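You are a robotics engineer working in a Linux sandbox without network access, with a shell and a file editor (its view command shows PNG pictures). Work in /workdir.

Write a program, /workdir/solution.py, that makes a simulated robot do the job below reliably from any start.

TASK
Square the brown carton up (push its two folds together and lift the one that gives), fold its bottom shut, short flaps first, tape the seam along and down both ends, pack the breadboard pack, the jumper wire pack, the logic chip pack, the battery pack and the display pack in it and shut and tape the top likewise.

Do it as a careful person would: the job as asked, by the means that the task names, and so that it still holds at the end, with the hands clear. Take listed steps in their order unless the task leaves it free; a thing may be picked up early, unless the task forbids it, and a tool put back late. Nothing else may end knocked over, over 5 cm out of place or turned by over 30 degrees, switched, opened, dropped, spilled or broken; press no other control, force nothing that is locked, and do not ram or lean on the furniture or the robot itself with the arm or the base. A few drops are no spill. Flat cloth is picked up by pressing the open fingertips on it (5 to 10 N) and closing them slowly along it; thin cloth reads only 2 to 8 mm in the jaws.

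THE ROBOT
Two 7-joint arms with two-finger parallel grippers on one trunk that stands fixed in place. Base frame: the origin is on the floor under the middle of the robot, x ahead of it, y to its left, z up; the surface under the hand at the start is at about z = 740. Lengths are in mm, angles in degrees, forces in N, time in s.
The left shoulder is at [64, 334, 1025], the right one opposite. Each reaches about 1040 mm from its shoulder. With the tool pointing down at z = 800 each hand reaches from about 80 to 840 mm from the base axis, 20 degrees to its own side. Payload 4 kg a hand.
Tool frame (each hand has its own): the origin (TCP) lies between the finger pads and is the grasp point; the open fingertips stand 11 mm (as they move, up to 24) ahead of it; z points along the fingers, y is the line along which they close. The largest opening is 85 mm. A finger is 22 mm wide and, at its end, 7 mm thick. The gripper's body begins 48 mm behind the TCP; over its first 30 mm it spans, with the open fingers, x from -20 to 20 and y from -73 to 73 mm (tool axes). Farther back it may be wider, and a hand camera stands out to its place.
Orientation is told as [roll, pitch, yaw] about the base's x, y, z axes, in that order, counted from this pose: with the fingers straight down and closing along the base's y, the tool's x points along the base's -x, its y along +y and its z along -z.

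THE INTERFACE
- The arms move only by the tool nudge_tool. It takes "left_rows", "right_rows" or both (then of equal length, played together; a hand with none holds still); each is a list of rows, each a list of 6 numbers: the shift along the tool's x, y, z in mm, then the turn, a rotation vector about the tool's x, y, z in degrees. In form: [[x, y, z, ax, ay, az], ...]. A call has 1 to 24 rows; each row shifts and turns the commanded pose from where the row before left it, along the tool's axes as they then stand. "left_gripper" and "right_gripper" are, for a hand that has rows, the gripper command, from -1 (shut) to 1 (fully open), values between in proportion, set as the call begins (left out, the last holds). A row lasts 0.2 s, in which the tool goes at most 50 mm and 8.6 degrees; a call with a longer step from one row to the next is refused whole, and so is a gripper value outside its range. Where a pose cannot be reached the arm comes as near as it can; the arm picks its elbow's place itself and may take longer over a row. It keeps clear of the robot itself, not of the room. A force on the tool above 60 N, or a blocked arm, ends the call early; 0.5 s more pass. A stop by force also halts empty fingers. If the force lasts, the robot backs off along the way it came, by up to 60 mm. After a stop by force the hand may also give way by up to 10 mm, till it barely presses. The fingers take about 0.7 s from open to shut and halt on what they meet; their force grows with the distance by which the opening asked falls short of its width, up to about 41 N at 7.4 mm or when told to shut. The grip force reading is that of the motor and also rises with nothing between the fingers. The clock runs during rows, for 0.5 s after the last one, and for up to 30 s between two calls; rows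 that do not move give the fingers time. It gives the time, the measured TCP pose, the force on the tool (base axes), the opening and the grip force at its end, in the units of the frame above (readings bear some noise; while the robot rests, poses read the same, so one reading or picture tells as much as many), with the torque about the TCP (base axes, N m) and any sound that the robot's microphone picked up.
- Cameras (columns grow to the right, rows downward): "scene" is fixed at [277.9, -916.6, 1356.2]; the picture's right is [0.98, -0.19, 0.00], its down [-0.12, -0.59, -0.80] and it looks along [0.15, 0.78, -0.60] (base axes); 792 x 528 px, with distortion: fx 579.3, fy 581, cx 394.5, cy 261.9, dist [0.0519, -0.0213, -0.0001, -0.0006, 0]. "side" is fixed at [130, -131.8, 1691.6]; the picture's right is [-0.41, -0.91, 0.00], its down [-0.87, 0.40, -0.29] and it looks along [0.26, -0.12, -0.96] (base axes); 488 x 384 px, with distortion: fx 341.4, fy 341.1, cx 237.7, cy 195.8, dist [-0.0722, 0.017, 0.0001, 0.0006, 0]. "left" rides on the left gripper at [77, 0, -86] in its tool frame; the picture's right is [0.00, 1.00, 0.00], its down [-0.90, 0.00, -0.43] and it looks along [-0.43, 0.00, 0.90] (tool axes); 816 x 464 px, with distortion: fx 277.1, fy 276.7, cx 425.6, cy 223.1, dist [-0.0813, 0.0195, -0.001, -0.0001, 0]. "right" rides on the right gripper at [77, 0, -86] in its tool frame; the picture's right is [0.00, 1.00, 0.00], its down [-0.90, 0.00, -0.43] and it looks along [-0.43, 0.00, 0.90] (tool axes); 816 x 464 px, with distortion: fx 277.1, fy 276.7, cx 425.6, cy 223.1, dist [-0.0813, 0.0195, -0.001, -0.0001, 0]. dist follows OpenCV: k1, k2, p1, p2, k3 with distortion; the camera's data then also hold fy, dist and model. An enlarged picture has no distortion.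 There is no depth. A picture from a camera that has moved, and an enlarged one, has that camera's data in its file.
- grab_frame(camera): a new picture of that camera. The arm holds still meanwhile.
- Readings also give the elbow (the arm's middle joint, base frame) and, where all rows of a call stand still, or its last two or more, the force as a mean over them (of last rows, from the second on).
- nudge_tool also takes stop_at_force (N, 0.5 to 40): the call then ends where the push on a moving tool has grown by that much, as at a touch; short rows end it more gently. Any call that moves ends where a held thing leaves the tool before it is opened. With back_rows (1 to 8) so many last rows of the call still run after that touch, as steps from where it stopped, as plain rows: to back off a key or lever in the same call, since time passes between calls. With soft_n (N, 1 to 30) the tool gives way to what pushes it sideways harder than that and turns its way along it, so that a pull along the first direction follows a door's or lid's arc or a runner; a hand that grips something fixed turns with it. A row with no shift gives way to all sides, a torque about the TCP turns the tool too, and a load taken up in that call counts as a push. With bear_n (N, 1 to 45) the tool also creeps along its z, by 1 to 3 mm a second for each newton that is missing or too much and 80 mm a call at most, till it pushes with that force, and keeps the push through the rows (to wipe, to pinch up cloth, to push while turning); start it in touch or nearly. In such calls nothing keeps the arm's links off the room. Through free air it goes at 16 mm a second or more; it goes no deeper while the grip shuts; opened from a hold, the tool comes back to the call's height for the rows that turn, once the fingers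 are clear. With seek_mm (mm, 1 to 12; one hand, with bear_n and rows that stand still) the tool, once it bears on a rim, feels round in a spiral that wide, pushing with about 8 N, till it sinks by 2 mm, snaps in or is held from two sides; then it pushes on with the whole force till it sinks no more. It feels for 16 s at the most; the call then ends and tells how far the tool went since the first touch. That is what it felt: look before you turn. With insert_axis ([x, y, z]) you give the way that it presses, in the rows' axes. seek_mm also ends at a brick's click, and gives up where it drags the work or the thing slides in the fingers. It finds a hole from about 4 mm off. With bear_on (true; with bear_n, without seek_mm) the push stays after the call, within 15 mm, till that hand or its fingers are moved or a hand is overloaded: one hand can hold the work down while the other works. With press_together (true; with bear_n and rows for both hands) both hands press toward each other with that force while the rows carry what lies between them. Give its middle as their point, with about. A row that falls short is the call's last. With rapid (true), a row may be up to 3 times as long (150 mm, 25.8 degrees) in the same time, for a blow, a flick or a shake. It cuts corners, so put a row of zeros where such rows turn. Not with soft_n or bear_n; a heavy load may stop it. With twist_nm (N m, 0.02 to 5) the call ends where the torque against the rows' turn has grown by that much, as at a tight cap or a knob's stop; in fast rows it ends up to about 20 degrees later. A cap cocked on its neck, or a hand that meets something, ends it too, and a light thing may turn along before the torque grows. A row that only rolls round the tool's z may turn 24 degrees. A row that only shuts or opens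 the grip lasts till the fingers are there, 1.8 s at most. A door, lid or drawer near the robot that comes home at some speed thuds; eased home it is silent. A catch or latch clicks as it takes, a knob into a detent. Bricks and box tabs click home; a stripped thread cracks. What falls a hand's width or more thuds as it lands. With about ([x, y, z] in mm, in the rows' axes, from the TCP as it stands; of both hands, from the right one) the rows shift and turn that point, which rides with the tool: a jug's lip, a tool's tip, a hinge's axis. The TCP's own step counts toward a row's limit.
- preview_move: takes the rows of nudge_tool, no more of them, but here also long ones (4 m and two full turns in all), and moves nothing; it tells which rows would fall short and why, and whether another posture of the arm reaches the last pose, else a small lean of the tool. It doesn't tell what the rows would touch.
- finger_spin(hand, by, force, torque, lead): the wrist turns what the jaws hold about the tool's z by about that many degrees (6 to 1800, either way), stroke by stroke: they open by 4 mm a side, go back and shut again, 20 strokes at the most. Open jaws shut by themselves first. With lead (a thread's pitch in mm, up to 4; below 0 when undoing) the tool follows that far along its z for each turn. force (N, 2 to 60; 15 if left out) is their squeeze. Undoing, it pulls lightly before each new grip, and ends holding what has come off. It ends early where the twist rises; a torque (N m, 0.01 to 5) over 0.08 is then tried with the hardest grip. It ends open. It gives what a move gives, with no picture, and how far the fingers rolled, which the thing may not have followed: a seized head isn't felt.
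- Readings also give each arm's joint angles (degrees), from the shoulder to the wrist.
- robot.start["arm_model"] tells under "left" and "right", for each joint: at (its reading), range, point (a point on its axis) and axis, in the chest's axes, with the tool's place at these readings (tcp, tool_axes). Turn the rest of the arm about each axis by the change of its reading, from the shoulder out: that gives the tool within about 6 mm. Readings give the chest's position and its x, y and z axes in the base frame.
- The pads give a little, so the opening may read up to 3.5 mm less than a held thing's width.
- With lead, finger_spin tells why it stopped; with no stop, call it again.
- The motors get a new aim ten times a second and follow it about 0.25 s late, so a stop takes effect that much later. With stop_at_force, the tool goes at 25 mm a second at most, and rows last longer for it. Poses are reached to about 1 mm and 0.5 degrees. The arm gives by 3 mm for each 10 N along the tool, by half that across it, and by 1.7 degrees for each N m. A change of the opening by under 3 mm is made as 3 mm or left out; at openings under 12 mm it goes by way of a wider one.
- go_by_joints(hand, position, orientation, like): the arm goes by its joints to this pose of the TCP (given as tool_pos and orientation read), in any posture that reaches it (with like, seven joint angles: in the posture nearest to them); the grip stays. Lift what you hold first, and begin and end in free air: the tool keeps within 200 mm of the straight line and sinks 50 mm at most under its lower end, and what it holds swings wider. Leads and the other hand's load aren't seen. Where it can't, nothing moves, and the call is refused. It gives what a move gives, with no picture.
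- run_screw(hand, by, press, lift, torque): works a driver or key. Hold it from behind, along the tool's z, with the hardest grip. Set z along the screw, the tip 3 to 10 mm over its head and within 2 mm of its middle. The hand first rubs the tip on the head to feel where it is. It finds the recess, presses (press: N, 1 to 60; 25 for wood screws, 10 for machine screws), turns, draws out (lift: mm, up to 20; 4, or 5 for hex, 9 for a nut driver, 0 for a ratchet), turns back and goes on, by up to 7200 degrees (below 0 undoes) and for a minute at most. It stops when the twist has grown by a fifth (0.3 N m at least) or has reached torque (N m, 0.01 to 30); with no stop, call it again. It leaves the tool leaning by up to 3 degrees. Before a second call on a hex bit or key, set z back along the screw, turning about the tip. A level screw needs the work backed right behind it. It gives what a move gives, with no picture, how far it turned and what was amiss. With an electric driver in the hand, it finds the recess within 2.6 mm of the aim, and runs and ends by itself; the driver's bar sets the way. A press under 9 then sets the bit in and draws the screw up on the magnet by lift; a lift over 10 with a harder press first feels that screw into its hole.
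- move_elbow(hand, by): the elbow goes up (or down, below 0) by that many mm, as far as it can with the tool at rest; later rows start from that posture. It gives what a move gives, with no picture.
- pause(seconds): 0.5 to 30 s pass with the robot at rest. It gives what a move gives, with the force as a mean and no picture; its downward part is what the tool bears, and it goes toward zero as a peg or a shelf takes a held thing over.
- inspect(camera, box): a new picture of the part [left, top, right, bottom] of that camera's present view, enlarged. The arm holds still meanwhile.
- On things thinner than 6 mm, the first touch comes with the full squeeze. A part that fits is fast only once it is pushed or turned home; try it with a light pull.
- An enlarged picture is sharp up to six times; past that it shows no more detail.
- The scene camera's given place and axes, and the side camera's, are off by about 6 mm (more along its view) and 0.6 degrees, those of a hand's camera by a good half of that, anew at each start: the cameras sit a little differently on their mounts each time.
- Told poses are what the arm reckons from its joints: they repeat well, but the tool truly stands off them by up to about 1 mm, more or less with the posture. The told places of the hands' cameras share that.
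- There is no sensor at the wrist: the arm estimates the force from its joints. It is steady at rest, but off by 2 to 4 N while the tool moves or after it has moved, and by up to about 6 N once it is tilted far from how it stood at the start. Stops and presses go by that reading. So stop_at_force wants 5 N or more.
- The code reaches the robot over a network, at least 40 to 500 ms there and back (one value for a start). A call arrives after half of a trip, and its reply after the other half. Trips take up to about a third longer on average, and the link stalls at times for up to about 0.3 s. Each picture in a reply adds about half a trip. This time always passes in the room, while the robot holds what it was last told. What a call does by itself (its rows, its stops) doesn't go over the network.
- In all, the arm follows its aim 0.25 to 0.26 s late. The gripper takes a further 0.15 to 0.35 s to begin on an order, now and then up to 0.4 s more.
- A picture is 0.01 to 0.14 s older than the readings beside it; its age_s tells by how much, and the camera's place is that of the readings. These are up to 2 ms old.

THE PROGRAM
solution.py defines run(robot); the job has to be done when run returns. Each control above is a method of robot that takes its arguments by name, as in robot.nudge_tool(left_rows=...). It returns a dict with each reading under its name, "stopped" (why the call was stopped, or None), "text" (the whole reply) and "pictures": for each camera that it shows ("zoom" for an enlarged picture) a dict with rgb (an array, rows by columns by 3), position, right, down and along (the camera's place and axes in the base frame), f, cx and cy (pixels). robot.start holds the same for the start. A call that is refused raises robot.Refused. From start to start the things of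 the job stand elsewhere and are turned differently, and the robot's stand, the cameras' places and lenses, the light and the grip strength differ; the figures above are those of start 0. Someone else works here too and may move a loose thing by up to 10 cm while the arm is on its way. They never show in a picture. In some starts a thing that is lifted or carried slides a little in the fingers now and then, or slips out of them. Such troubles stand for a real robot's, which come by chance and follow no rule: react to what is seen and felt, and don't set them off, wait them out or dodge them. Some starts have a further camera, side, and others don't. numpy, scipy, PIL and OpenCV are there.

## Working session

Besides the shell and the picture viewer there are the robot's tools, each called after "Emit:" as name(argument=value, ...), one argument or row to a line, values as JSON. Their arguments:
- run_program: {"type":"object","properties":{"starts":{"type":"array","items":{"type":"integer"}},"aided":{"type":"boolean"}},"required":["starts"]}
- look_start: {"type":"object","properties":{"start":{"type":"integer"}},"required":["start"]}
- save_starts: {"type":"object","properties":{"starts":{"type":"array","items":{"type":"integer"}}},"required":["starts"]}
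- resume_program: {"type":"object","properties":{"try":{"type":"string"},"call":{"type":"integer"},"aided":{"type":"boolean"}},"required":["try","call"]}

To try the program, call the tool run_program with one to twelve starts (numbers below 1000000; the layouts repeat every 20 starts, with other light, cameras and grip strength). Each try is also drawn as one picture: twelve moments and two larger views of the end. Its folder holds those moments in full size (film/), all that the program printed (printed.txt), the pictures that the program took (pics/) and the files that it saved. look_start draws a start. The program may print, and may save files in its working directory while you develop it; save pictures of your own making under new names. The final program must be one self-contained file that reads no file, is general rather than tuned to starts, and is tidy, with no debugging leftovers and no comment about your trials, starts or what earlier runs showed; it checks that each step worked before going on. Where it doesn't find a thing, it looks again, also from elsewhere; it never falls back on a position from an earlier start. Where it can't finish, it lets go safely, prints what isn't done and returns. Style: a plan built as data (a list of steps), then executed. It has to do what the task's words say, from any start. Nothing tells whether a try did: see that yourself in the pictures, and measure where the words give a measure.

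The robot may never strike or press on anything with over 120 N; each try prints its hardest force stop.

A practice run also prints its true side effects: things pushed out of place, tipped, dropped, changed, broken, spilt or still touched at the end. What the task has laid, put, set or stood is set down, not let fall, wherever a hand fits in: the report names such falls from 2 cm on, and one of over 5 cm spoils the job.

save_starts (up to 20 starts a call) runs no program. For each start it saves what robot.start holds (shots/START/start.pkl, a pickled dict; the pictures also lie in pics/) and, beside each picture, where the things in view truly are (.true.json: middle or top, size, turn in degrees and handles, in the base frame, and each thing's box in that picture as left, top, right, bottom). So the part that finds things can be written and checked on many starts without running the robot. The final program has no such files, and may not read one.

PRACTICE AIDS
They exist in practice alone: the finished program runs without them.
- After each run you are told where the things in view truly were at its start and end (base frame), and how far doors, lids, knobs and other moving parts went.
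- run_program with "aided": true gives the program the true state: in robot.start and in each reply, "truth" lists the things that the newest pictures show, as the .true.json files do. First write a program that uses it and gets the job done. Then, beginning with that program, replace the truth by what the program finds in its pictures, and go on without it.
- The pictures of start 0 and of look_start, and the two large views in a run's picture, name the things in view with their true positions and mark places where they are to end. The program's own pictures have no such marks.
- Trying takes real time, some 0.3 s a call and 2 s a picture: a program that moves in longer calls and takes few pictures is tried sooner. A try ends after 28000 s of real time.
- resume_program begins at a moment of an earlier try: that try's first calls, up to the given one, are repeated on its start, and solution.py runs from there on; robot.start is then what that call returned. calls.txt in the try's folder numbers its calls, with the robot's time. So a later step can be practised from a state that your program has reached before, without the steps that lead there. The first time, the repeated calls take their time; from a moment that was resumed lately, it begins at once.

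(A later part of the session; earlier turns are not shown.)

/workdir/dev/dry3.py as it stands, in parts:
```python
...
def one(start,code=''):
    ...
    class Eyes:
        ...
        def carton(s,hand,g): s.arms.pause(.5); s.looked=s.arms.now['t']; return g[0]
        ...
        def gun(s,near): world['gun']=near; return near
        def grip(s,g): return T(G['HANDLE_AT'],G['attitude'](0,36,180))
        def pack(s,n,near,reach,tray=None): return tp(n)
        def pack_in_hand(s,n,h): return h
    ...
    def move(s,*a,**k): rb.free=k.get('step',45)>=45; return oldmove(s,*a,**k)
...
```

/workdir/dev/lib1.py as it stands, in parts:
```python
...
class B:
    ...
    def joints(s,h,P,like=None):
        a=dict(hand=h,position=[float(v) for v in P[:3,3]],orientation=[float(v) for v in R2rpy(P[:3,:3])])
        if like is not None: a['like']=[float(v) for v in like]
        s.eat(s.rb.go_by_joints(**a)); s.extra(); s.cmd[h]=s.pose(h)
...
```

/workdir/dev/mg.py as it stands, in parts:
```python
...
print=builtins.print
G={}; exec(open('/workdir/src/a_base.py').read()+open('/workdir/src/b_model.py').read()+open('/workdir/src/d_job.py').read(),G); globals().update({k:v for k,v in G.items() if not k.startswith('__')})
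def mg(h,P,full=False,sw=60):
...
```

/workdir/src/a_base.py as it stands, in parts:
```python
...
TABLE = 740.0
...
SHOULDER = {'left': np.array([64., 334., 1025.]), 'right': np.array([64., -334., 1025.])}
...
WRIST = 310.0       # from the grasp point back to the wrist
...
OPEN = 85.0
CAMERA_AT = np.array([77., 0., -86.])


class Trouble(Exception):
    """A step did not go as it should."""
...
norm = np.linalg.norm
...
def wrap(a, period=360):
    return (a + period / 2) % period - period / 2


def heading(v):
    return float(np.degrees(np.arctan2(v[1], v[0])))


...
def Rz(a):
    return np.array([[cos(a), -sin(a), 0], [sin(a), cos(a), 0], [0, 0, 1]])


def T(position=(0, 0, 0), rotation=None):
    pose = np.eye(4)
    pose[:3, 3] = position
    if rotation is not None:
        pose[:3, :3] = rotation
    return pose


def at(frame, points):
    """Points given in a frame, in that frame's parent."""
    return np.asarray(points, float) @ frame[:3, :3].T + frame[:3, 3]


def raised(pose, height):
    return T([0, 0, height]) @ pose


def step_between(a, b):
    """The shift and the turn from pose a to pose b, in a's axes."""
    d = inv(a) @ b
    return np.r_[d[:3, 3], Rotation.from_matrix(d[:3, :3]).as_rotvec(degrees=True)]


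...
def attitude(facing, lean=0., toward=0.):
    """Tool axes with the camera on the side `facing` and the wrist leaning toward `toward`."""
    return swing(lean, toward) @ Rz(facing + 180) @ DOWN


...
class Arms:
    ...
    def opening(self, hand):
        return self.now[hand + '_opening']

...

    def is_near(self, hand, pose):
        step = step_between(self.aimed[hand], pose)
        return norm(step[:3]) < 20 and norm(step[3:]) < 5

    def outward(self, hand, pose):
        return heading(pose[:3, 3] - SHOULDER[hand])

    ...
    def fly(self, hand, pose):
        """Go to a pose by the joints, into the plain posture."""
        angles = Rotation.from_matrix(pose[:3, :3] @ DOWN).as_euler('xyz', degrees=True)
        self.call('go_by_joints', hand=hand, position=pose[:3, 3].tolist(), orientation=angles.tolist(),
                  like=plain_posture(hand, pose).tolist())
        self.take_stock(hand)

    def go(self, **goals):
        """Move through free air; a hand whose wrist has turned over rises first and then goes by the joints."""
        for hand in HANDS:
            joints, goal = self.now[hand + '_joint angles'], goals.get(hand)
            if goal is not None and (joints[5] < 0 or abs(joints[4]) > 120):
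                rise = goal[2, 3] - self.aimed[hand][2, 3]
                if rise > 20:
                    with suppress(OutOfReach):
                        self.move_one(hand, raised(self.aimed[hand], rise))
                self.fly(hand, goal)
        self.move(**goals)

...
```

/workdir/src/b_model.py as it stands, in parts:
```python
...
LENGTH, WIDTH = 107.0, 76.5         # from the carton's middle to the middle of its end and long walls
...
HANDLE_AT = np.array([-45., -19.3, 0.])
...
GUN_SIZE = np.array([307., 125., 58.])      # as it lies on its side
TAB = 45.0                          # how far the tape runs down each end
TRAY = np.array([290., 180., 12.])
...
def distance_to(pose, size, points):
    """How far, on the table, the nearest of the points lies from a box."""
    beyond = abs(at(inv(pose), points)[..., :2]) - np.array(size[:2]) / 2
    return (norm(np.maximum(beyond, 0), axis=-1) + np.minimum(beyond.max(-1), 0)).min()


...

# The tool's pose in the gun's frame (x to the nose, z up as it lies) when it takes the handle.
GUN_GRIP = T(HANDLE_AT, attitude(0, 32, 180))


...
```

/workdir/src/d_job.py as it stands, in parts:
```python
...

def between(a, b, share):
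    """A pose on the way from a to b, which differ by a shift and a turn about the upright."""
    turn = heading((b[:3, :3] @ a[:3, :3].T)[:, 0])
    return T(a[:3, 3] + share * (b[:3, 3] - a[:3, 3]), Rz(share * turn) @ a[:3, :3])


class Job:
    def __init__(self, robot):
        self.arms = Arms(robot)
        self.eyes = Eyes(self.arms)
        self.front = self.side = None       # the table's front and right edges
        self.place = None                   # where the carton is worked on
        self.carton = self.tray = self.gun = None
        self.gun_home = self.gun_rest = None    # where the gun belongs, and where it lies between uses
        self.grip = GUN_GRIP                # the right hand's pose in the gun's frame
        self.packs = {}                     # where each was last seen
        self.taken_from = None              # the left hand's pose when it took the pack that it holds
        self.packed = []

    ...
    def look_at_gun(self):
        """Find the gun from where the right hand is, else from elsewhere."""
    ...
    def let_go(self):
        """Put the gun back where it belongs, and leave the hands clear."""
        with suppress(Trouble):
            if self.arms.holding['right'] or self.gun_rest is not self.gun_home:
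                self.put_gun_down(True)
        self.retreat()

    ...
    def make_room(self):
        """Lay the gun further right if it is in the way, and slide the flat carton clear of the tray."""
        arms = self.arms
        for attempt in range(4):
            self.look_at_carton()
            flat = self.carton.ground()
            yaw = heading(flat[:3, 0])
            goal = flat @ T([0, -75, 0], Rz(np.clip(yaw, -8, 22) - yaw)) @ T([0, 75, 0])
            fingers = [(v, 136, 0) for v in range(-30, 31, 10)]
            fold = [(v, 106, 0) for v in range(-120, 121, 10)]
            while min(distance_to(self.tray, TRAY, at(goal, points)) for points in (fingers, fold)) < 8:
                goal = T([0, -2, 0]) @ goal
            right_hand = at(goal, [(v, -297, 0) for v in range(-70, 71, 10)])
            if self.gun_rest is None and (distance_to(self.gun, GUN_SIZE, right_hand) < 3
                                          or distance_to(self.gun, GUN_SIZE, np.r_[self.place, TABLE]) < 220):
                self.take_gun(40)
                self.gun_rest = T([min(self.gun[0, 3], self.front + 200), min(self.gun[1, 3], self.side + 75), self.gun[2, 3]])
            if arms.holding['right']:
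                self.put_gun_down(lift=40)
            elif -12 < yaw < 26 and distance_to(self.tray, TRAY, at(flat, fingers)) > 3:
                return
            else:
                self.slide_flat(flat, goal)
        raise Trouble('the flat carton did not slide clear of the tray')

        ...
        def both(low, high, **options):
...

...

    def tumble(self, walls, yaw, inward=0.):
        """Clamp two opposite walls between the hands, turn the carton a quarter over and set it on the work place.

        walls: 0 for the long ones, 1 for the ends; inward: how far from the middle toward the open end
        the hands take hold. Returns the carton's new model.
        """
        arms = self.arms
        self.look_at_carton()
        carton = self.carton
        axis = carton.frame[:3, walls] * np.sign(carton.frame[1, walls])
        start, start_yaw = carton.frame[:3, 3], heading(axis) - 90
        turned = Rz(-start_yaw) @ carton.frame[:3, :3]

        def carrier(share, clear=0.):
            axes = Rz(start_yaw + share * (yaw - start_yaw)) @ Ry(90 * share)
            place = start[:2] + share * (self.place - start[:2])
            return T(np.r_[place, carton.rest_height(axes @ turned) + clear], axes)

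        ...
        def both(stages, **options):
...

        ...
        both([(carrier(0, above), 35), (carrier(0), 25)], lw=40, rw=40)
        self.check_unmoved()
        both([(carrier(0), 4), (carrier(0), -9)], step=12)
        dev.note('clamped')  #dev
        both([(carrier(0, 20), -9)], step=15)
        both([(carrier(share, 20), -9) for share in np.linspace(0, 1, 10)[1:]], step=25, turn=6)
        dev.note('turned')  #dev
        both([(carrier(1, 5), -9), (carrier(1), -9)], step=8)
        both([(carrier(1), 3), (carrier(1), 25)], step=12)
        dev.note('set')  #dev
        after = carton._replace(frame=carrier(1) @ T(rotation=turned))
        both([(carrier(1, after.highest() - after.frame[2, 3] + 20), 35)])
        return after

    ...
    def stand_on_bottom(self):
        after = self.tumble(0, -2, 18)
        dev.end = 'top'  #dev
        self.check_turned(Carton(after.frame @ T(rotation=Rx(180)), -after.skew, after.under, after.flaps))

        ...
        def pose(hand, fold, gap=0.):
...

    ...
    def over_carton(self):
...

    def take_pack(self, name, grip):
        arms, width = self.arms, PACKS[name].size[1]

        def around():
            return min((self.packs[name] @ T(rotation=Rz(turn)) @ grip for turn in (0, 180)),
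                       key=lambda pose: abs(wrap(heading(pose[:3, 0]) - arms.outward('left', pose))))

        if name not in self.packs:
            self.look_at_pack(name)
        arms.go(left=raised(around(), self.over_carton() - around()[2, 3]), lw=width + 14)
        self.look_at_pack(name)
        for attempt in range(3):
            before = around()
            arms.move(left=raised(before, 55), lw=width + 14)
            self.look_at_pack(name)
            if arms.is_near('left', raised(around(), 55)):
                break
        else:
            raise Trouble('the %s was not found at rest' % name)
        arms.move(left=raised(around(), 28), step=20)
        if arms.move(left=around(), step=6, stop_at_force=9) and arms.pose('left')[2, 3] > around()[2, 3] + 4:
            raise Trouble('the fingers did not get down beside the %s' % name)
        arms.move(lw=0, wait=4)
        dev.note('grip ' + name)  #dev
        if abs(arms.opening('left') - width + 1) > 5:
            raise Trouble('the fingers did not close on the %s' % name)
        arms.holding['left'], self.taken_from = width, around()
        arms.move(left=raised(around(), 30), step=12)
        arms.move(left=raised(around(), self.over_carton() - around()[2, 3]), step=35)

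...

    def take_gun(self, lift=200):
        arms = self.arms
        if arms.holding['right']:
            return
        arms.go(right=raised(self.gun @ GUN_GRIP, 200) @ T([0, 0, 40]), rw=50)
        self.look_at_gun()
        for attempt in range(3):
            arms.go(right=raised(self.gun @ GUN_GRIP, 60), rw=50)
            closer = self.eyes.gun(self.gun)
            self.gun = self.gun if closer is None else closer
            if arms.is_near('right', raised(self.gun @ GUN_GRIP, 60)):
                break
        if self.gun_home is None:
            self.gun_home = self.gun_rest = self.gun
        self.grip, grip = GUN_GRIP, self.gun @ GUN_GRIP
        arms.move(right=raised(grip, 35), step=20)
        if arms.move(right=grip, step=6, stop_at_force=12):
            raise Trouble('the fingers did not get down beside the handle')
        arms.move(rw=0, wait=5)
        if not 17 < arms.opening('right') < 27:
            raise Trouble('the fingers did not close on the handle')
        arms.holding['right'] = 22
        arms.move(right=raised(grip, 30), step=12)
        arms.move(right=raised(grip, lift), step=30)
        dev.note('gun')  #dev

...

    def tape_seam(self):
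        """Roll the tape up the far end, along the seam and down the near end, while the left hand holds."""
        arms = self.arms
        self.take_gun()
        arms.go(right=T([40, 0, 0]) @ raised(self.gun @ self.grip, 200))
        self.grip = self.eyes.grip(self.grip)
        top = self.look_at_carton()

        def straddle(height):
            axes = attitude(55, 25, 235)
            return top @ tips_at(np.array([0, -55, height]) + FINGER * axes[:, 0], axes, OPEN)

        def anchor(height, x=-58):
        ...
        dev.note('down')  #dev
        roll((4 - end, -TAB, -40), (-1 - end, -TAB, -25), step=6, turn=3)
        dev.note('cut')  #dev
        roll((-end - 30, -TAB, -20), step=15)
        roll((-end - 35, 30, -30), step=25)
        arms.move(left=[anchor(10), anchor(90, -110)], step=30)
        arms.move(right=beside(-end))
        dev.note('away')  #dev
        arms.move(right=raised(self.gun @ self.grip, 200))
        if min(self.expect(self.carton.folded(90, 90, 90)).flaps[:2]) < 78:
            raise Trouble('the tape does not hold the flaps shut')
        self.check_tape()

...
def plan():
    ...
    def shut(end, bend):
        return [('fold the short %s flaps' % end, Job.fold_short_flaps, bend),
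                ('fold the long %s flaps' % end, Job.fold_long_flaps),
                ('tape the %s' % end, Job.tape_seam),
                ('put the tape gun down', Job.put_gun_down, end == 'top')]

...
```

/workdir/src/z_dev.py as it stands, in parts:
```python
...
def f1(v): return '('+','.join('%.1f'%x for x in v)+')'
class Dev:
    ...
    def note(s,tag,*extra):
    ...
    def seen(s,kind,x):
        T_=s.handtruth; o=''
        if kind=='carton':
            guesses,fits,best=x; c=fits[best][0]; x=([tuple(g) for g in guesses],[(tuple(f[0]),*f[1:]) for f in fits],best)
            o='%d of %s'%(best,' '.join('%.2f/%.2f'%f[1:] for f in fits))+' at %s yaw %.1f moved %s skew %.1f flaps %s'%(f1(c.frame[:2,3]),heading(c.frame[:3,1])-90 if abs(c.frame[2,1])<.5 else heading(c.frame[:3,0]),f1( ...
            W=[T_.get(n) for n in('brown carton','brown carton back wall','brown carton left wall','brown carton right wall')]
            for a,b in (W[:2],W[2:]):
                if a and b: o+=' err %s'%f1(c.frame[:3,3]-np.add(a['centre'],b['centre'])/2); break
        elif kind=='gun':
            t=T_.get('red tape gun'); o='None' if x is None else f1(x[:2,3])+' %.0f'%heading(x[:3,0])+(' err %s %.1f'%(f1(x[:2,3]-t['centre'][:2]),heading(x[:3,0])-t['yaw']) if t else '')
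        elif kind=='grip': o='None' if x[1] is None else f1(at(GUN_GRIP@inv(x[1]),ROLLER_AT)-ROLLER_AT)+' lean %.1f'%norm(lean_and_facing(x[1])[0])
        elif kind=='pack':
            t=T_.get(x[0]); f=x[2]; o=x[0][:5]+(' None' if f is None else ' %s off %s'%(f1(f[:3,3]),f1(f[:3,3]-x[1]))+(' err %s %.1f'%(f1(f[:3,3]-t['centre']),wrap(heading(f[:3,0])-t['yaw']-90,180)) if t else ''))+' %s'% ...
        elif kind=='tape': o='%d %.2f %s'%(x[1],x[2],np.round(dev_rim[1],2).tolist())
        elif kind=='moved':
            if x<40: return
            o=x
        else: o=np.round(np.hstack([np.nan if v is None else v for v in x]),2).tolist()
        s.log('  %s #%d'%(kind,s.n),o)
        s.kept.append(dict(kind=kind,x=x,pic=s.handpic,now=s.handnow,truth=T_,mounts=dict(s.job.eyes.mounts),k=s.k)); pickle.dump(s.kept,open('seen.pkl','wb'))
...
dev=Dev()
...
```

```bash
cd /workdir && python3 - <<'E'
s=open('src/d_job.py').read()
def rep(a,b,n=1):
    global s
    assert s.count(a)>=1,a
    s=s.replace(a,b) if n==0 else s.replace(a,b,n)
# tumble place
rep("def tumble(self, walls, yaw, inward=0.):","def tumble(self, walls, yaw, inward=0., aside=0.):")
rep("""        the hands take hold. Returns the carton's new model.""","""        the hands take hold; aside: how far to the right of the work place. Returns the carton's new model.""")
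rep("place = start[:2] + share * (self.place - start[:2])","place = start[:2] + share * (self.place - [0, aside] - start[:2])")
rep("self.tumble(0, -2, 18)","self.tumble(0, -2, 18, 35)")
rep("axes = attitude(55, 25, 235)","axes = attitude(43, 25, 223)")
# packs
rep("""        def around():
            return min((self.packs[name] @ T(rotation=Rz(turn)) @ grip for turn in (0, 180)),
                       key=lambda pose: abs(wrap(heading(pose[:3, 0]) - arms.outward('left', pose))))

""","""        def awkward(pose):
            roll = abs(wrap(heading(pose[:3, 0]) - arms.outward('left', pose)))
            room = distance_to(self.carton.frame, (2 * WIDTH, 2 * LENGTH), at(pose, HAND))
            return roll / 20 + max(roll - 165, 0) * 9 + max(25 - room, 0) + max(stretch('left', pose) - 640, 0)

        def around():
            return min((self.packs[name] @ T(rotation=Rz(turn)) @ grip for turn in (0, 180)), key=awkward)

        def above():
            return within_reach('left', raised(around(), self.over_carton() - around()[2, 3]))

""")
rep("arms.go(left=raised(around(), self.over_carton() - around()[2, 3]), lw=width + 14)","arms.go(left=above(), lw=width + 14)")
rep("""            before = around()
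            arms.move(left=raised(before, 55), lw=width + 14)
""","""            if not arms.is_near('left', raised(around(), 55), 999):
                arms.move(left=above())
            arms.move(left=raised(around(), 55))
""")
rep("""        arms.move(left=raised(around(), self.over_carton() - around()[2, 3]), step=35)""","""        arms.move(left=above(), step=35)""")
# gun
rep("""        self.grip = GUN_GRIP                # the right hand's pose in the gun's frame""","""        self.grip = None                    # the right hand's pose in the frame of the gun that it holds""")
rep("""            if self.arms.holding['right'] or self.gun_rest is not self.gun_home:
                self.put_gun_down(True)
""","""            self.put_gun_back()
""")
rep("""        self.gun_home = self.gun_rest = None
        self.place =""","""        self.place =""")
rep("""            if self.gun_rest is None and (distance_to(self.gun, GUN_SIZE, right_hand) < 3
                                          or distance_to(self.gun, GUN_SIZE, np.r_[self.place, TABLE]) < 220):
                self.take_gun(40)
                self.gun_rest = T([min(self.gun[0, 3], self.front + 200), min(self.gun[1, 3], self.side + 75), self.gun[2, 3]])
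            if arms.holding['right']:
                self.put_gun_down(lift=40)
""","""            if self.gun_rest is None and (distance_to(self.gun, GUN_SIZE, right_hand) < 3 or handle_lean(self.gun) < GUN_LEAN
                                          or distance_to(self.gun, GUN_SIZE, np.r_[self.place, TABLE]) < 220):
                self.move_gun(T([min(self.gun[0, 3], self.front + 200), min(self.gun[1, 3], self.side + 75), self.gun[2, 3]]))
""")
rep("""        \"\"\"Lay the gun further right if it is in the way, and slide the flat carton clear of the tray.\"\"\"
        arms = self.arms
""","""        \"\"\"Lay the gun further right if it is in the way, and slide the flat carton clear of the tray.\"\"\"
""")
a=s.index("    def take_gun("); b=s.index("    def tape_seam(")
s=s[:a]+'''    def take_gun(self, lean=GUN_LEAN, lift=200):
        arms, grip = self.arms, gun_grip(lean)
        if arms.holding['right']:
            return
        arms.go(right=over_gun(self.gun), rw=50)
        self.look_at_gun()
        for attempt in range(3):
            arms.go(right=raised(self.gun @ grip, 60))
            closer = self.eyes.gun(self.gun)
            self.gun = self.gun if closer is None else closer
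            if arms.is_near('right', raised(self.gun @ grip, 60)):
                break
        if self.gun_home is None:
            self.gun_home = self.gun
        arms.move(right=raised(self.gun @ grip, 35), step=20)
        if arms.move(right=self.gun @ grip, step=6, stop_at_force=12):
            raise Trouble('the fingers did not get down beside the handle')
        arms.move(rw=0, wait=5)
        if not 17 < arms.opening('right') < 27:
            raise Trouble('the fingers did not close on the handle')
        arms.holding['right'], self.grip = 22, grip
        arms.move(right=raised(self.gun @ grip, 30), step=12)
        arms.move(right=raised(self.gun @ grip, lift), step=30)
        dev.note('gun')  #dev

    def lay_gun(self, where):
        arms = self.arms
        arms.move(right=raised(where @ self.grip, max(40, arms.aimed['right'][2, 3] - where[2, 3])))
        arms.move(right=raised(where @ self.grip, 40), step=35)
        grip = where @ self.eyes.grip(self.grip)
        arms.move(right=raised(grip, 15), step=20)
        arms.move(right=raised(grip, -8), step=4, stop_at_force=7)
        dev.note('down', f1(arms.pose('right')[:3, 3] - grip[:3, 3]))  #dev
        arms.holding['right'], self.gun = 0, where
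        arms.move(rw=50, wait=4)
        arms.move(right=[raised(arms.aimed['right'], 60), over_gun(where)], step=35)
        self.look_at_gun()

    def gun_lies_at(self, where):
        off = step_between(where, self.gun)
        return not self.arms.holding['right'] and norm(off[:3]) < 20 and norm(off[3:]) < 12

    def move_gun(self, where):
        self.take_gun(min(handle_lean(self.gun), handle_lean(where)), 40)
        self.lay_gun(where)
        self.gun_rest = where

    def put_gun_down(self):
        if self.arms.holding['right']:
            self.lay_gun(self.gun_home if self.gun_rest is None else self.gun_rest)

    def put_gun_back(self):
        self.put_gun_down()
        if self.gun_home is not None and not self.gun_lies_at(self.gun_home):
            self.move_gun(self.gun_home)
            if not self.gun_lies_at(self.gun_home):
                raise Trouble('the tape gun does not lie where it lay')

'''+s[b:]
rep("""                ('put the tape gun down', Job.put_gun_down, end == 'top')]""","""                ('put the tape gun down', Job.put_gun_back if end == 'top' else Job.put_gun_down)]""")
rep('''def between(a, b, share):''','''def stretch(hand, pose):
    """How far the wrist is from the shoulder."""
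    return norm(at(pose, [0, 0, -WRIST]) - SHOULDER[hand])


def within_reach(hand, pose):
    """The pose, drawn level toward the shoulder if the arm would be stretched."""
    way = at(pose, [0, 0, -WRIST]) - SHOULDER[hand]
    return T(-way * [1, 1, 0] * max(1 - np.sqrt(700 ** 2 - way[2] ** 2) / norm(way[:2]), 0)) @ pose


def handle_lean(gun):
    """The lean with which the right hand can take a gun that lies like this, without the elbow folding up."""
    return next((lean for lean in range(GUN_LEAN, 0, -4) if stretch('right', gun @ gun_grip(lean + 5)) > 258), 0)


def over_gun(gun):
    return raised(gun @ gun_grip(15), 170)


def between(a, b, share):''')
open('src/d_job.py','w').write(s)
s=open('src/b_model.py').read()
rep('''# The tool's pose in the gun's frame (x to the nose, z up as it lies) when it takes the handle.
GUN_GRIP = T(HANDLE_AT, attitude(0, 32, 180))
''','''def gun_grip(lean):
    """The tool's pose in the gun's frame (x to the nose, z up as it lies) when it takes the handle."""
    return T(HANDLE_AT, attitude(0, lean, 180))
''')
rep("TAB = 45.0 ","GUN_LEAN = 32                       # how far back the hand leans when it takes the gun for taping\nTAB = 45.0 ")
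open('src/b_model.py','w').write(s)
s=open('src/a_base.py').read()
rep("CAMERA_AT = np.array([77., 0., -86.])\n","CAMERA_AT = np.array([77., 0., -86.])\nHAND = np.array([(x, side * y, z) for x, y, z in ((105, 20, -100), (85, 50, -150), (20, 75, -65), (-20, 75, -65), (-56, 20, -100))\n                 for side in (-1, 1)])      # the outline of a hand with its camera\n")
rep('''    def is_near(self, hand, pose):
        step = step_between(self.aimed[hand], pose)
        return norm(step[:3]) < 20 and norm(step[3:]) < 5''','''    def is_near(self, hand, pose, shift=20, turn=5):
        step = step_between(self.aimed[hand], pose)
        return norm(step[:3]) < shift and norm(step[3:]) < turn''')
open('src/a_base.py','w').write(s)
s=open('src/d_job.py').read()
rep("if not arms.is_near('left', raised(around(), 55), 999):","if not arms.is_near('left', around(), 250, 30):")
open('src/d_job.py','w').write(s)
s=open('src/z_dev.py').read()
rep("GUN_GRIP@inv","gun_grip(32)@inv")
open('src/z_dev.py','w').write(s)
s=open('dev/dry3.py').read()
rep("def grip(s,g): return T(G['HANDLE_AT'],G['attitude'](0,36,180))","def grip(s,g):\n            l=np.linalg.norm(G['lean_and_facing'](g)[0]); return G['gun_grip'](min(l+4,36))")
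open('dev/dry3.py','w').write(s)
E
grep -n GUN_GRIP src/*.py; ./py dev/dry3.py all 2>&1 | grep -v "jump" | cut -c1-170
```

```text
src/c_truth.py:19:        dev.log('  grip',None if f is None else (f1(at(GUN_GRIP@inv(f),ROLLER_AT)-ROLLER_AT),'lean %.1f'%norm(lean_and_facing(f)[0])))
times [691, 639, 691, 642, 706, 708, 650, 709, 696, 706, 698, 689, 692, 683, 650, 693, 700, 682, 685, 662]
tumble:1197/8 l-joint | both([(carrier(0, above), 35), (carrie | n=8 9:-2 3:2 8:2 10:2 14:2 [29, 38, 1, 121, -108, 48, 177]
tumble:1205/8 l-tray | both([(carrier(1), 3), (carrier(1), 25 | n=5 4:-1 7:-1 9:-1 0:-1 11:-1 
tumble:1205/8 l-pack | both([(carrier(1), 3), (carrier(1), 25 | n=1 4:-6 26
tumble:1205/8 r-gun | both([(carrier(1), 3), (carrier(1), 25 | n=1 14:9 [409.0, -519.0, 818.0]
tumble:1208/2 r-carton | both([(carrier(1, after.highest() - af | n=17 12:-11 11:-10 9:-7 5:-5 4:-4 
tumble:1208/7 l-carton | both([(carrier(1, after.highest() - af | n=19 19:-2 17:-2 14:-2 16:-2 3:-2 
tumble:1208/7 r-carton | both([(carrier(1, after.highest() - af | n=19 17:-3 10:-3 8:-3 19:-3 16:-3 
tumble:1208/8 l-carton | both([(carrier(1, after.highest() - af | n=20 17:-1 4:-1 0:-1 11:-1 9:-1 
turn_carton:1244 r-carton | arms.move(right=raised(goal @ pinch, 8 | n=20 0:1 1:1 5:1 9:2 13:2 
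take_pack:1387 l-leaflet | if arms.move(left=around(), step=6, st | n=1 2:-14 35
take_pack:1394 l-leaflet | arms.move(left=raised(around(), 30), s | n=1 2:-8 35
lay_gun:1436 r-joint | arms.move(right=raised(where @ self.gr | n=1 0:-6 [-110, 95, -104, 110, -91, -73, 181]
lay_gun:1439 r-joint | arms.move(right=raised(grip, 15), step | n=1 0:-9 [-114, 97, -99, 111, -89, -65, 184]
lay_gun:1440 r-joint | arms.move(right=raised(grip, -8), step | n=1 0:-9 [-114, 94, -91, 111, -89, -57, 184]
lay_gun:1444 r-joint | arms.move(right=[raised(arms.aimed['ri | n=1 0:-8 [-114, 95, -98, 111, -90, -64, 183]
tape_seam:1495 l-carton | arms.move(right=beside(110)) | n=20 11:-17 4:-17 7:-17 1:-17 5:-17 
tape_seam:1496 l-carton | roll((end + 10, 30, -5), (end + 12, 5, | n=20 11:-17 4:-17 7:-17 1:-17 5:-17 
tape_seam:1496 hands | roll((end + 10, 30, -5), (end + 12, 5, | n=9 0:-31 16:-23 17:-18 3:-6 1:1 [217.0, -279.0, 1192.0]
tape_seam:1498 hands | roll((end + 8, -TAB, 1), step=25) | n=12 0:-32 17:-22 16:-22 3:-17 10:-3 [232.0, -282.0, 1161.0]
tape_seam:1500 hands | roll((end - 8, -TAB, 1), step=5, wait= | n=11 0:-31 17:-21 16:-21 3:-16 10:-2 [232.0, -282.0, 1161.0]
tape_seam:1502 hands | roll((end - 8, -6, 1), step=8) | n=9 0:-29 17:-19 16:-19 3:-12 10:1 [217.0, -279.0, 1192.0]
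tape_seam:1504 hands | roll((end - 8, 4, 1), (end - 11, 10, 0 | n=9 0:-29 17:-19 16:-19 3:-9 10:0 [217.0, -279.0, 1192.0]
tape_seam:1506 hands | roll((35, 6, -5), step=10) | n=4 0:-19 17:-11 16:-11 3:3 [217.0, -279.0, 1192.0]
tape_seam:1509 hands | arms.move(left=straddle(40), step=20) | n=4 0:-0 3:5 17:5 16:5 [217.0, -279.0, 1244.0]
tape_seam:1524 r-joint | roll((-end - 35, 30, -30), step=25) | n=3 0:1 16:1 17:1 [-72, 17, -19, 103, -17, 116, 12]
```

```bash
cd /workdir && python3 - <<'E'
s=open('src/d_job.py').read()
def rep(a,b,n=1):
    global s
    assert s.count(a)>=1,a
    s=s.replace(a,b) if n==0 else s.replace(a,b,n)
rep("both([(carrier(1), 3), (carrier(1), 25)], step=12)","both([(carrier(1), 3), (carrier(1, 20), 22)], step=12)")
rep("arms.go(right=T([40, 0, 0]) @ raised(self.gun @ self.grip, 200))","arms.fly('right', T([40, 0, 0]) @ raised(self.gun @ self.grip, 200))")
rep("        arms.move(right=raised(self.gun @ self.grip, 200))\n","        arms.move(right=T([40, 0, 0]) @ raised(self.gun @ self.grip, 200))\n        arms.go(right=arms.aimed['right'])\n")
open('src/d_job.py','w').write(s)
s=open('src/a_base.py').read()
rep('''a hand whose wrist has turned over rises first and then goes by the joints.''','''an arm that has got twisted rises first and then goes by the joints.''')
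rep("(joints[5] < 0 or abs(joints[4]) > 120)","(joints[5] < 0 or abs(joints[4]) > 120 or abs(joints[2]) > 60)")
open('src/a_base.py','w').write(s)
E
./py dev/dry3.py 0,3,4,9,16,17,2,8 2>&1 | grep -v "jump\|l-carton\|r-carton" | cut -c1-170; ./build; python3 -c "import ast;ast.parse(open('/workdir/solution.py').read())"
```

```text
times [701, 661, 724, 718, 715, 712, 704, 728]
look_at_carton:1006/7 hands | arms.go(right=camera_over(middle + 300 | n=4 8:-30 3:-3 4:-1 0:2 [198.0, -244.0, 1174.0]
look_at_carton:1007/7 hands | arms.go(left=camera_over(middle - (160 | n=1 8:-3 [220.0, -201.0, 1218.0]
tumble:1197/8 r-joint | both([(carrier(0, above), 35), (carrie | n=6 2:0 17:1 16:1 8:1 3:1 [-67, 25, -18, 122, -49, 71, 175]
tumble:1197/8 l-joint | both([(carrier(0, above), 35), (carrie | n=5 9:-2 3:2 16:2 17:2 8:2 [29, 38, 1, 121, -108, 48, 177]
tumble:1205/8 l-tray | both([(carrier(1), 3), (carrier(1, 20) | n=1 4:1 
tumble:1205/8 l-pack | both([(carrier(1), 3), (carrier(1, 20) | n=1 4:3 26
take_pack:1387 l-leaflet | if arms.move(left=around(), step=6, st | n=1 2:-14 35
take_pack:1394 l-leaflet | arms.move(left=raised(around(), 30), s | n=1 2:-8 35
lay_gun:1436 r-joint | arms.move(right=raised(where @ self.gr | n=1 0:-6 [-110, 95, -104, 110, -91, -73, 181]
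lay_gun:1439 r-joint | arms.move(right=raised(grip, 15), step | n=1 0:-9 [-114, 97, -99, 111, -89, -65, 184]
lay_gun:1440 r-joint | arms.move(right=raised(grip, -8), step | n=1 0:-9 [-114, 94, -91, 111, -89, -57, 184]
lay_gun:1440 hands | arms.move(right=raised(grip, -8), step | n=1 8:-0 [200.0, -323.0, 1081.0]
lay_gun:1444 r-joint | arms.move(right=[raised(arms.aimed['ri | n=1 0:-8 [-114, 95, -98, 111, -90, -64, 183]
tape_seam:1496 hands | roll((end + 10, 30, -5), (end + 12, 5, | n=7 4:-28 0:-26 8:-18 16:-18 3:-18 [217.0, -285.0, 1192.0]
tape_seam:1498 hands | roll((end + 8, -TAB, 1), step=25) | n=8 4:-32 0:-30 8:-22 16:-22 3:-22 [231.0, -288.0, 1161.0]
tape_seam:1500 hands | roll((end - 8, -TAB, 1), step=5, wait= | n=8 4:-31 0:-28 16:-21 8:-21 3:-21 [231.0, -288.0, 1161.0]
tape_seam:1502 hands | roll((end - 8, -6, 1), step=8) | n=7 4:-29 0:-27 8:-19 16:-19 3:-19 [217.0, -285.0, 1192.0]
tape_seam:1504 hands | roll((end - 8, 4, 1), (end - 11, 10, 0 | n=7 4:-29 0:-27 16:-19 8:-19 3:-19 [217.0, -285.0, 1192.0]
tape_seam:1506 hands | roll((35, 6, -5), step=10) | n=6 4:-21 0:-19 8:-11 16:-11 3:-11 [217.0, -285.0, 1192.0]
tape_seam:1509 hands | arms.move(left=straddle(40), step=20) | n=6 0:-8 4:-7 3:5 8:5 16:5 [217.0, -279.0, 1171.0]
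tape_seam:1510 hands | arms.move(left=[T(top[:3, :3] @ [-80,  | n=2 0:3 4:4 [199.0, -260.0, 1174.0]
tape_seam:1524 r-joint | roll((-end - 35, 30, -30), step=25) | n=6 0:1 16:1 17:1 8:1 3:1 [-72, 17, -19, 103, -17, 116, 12]
```

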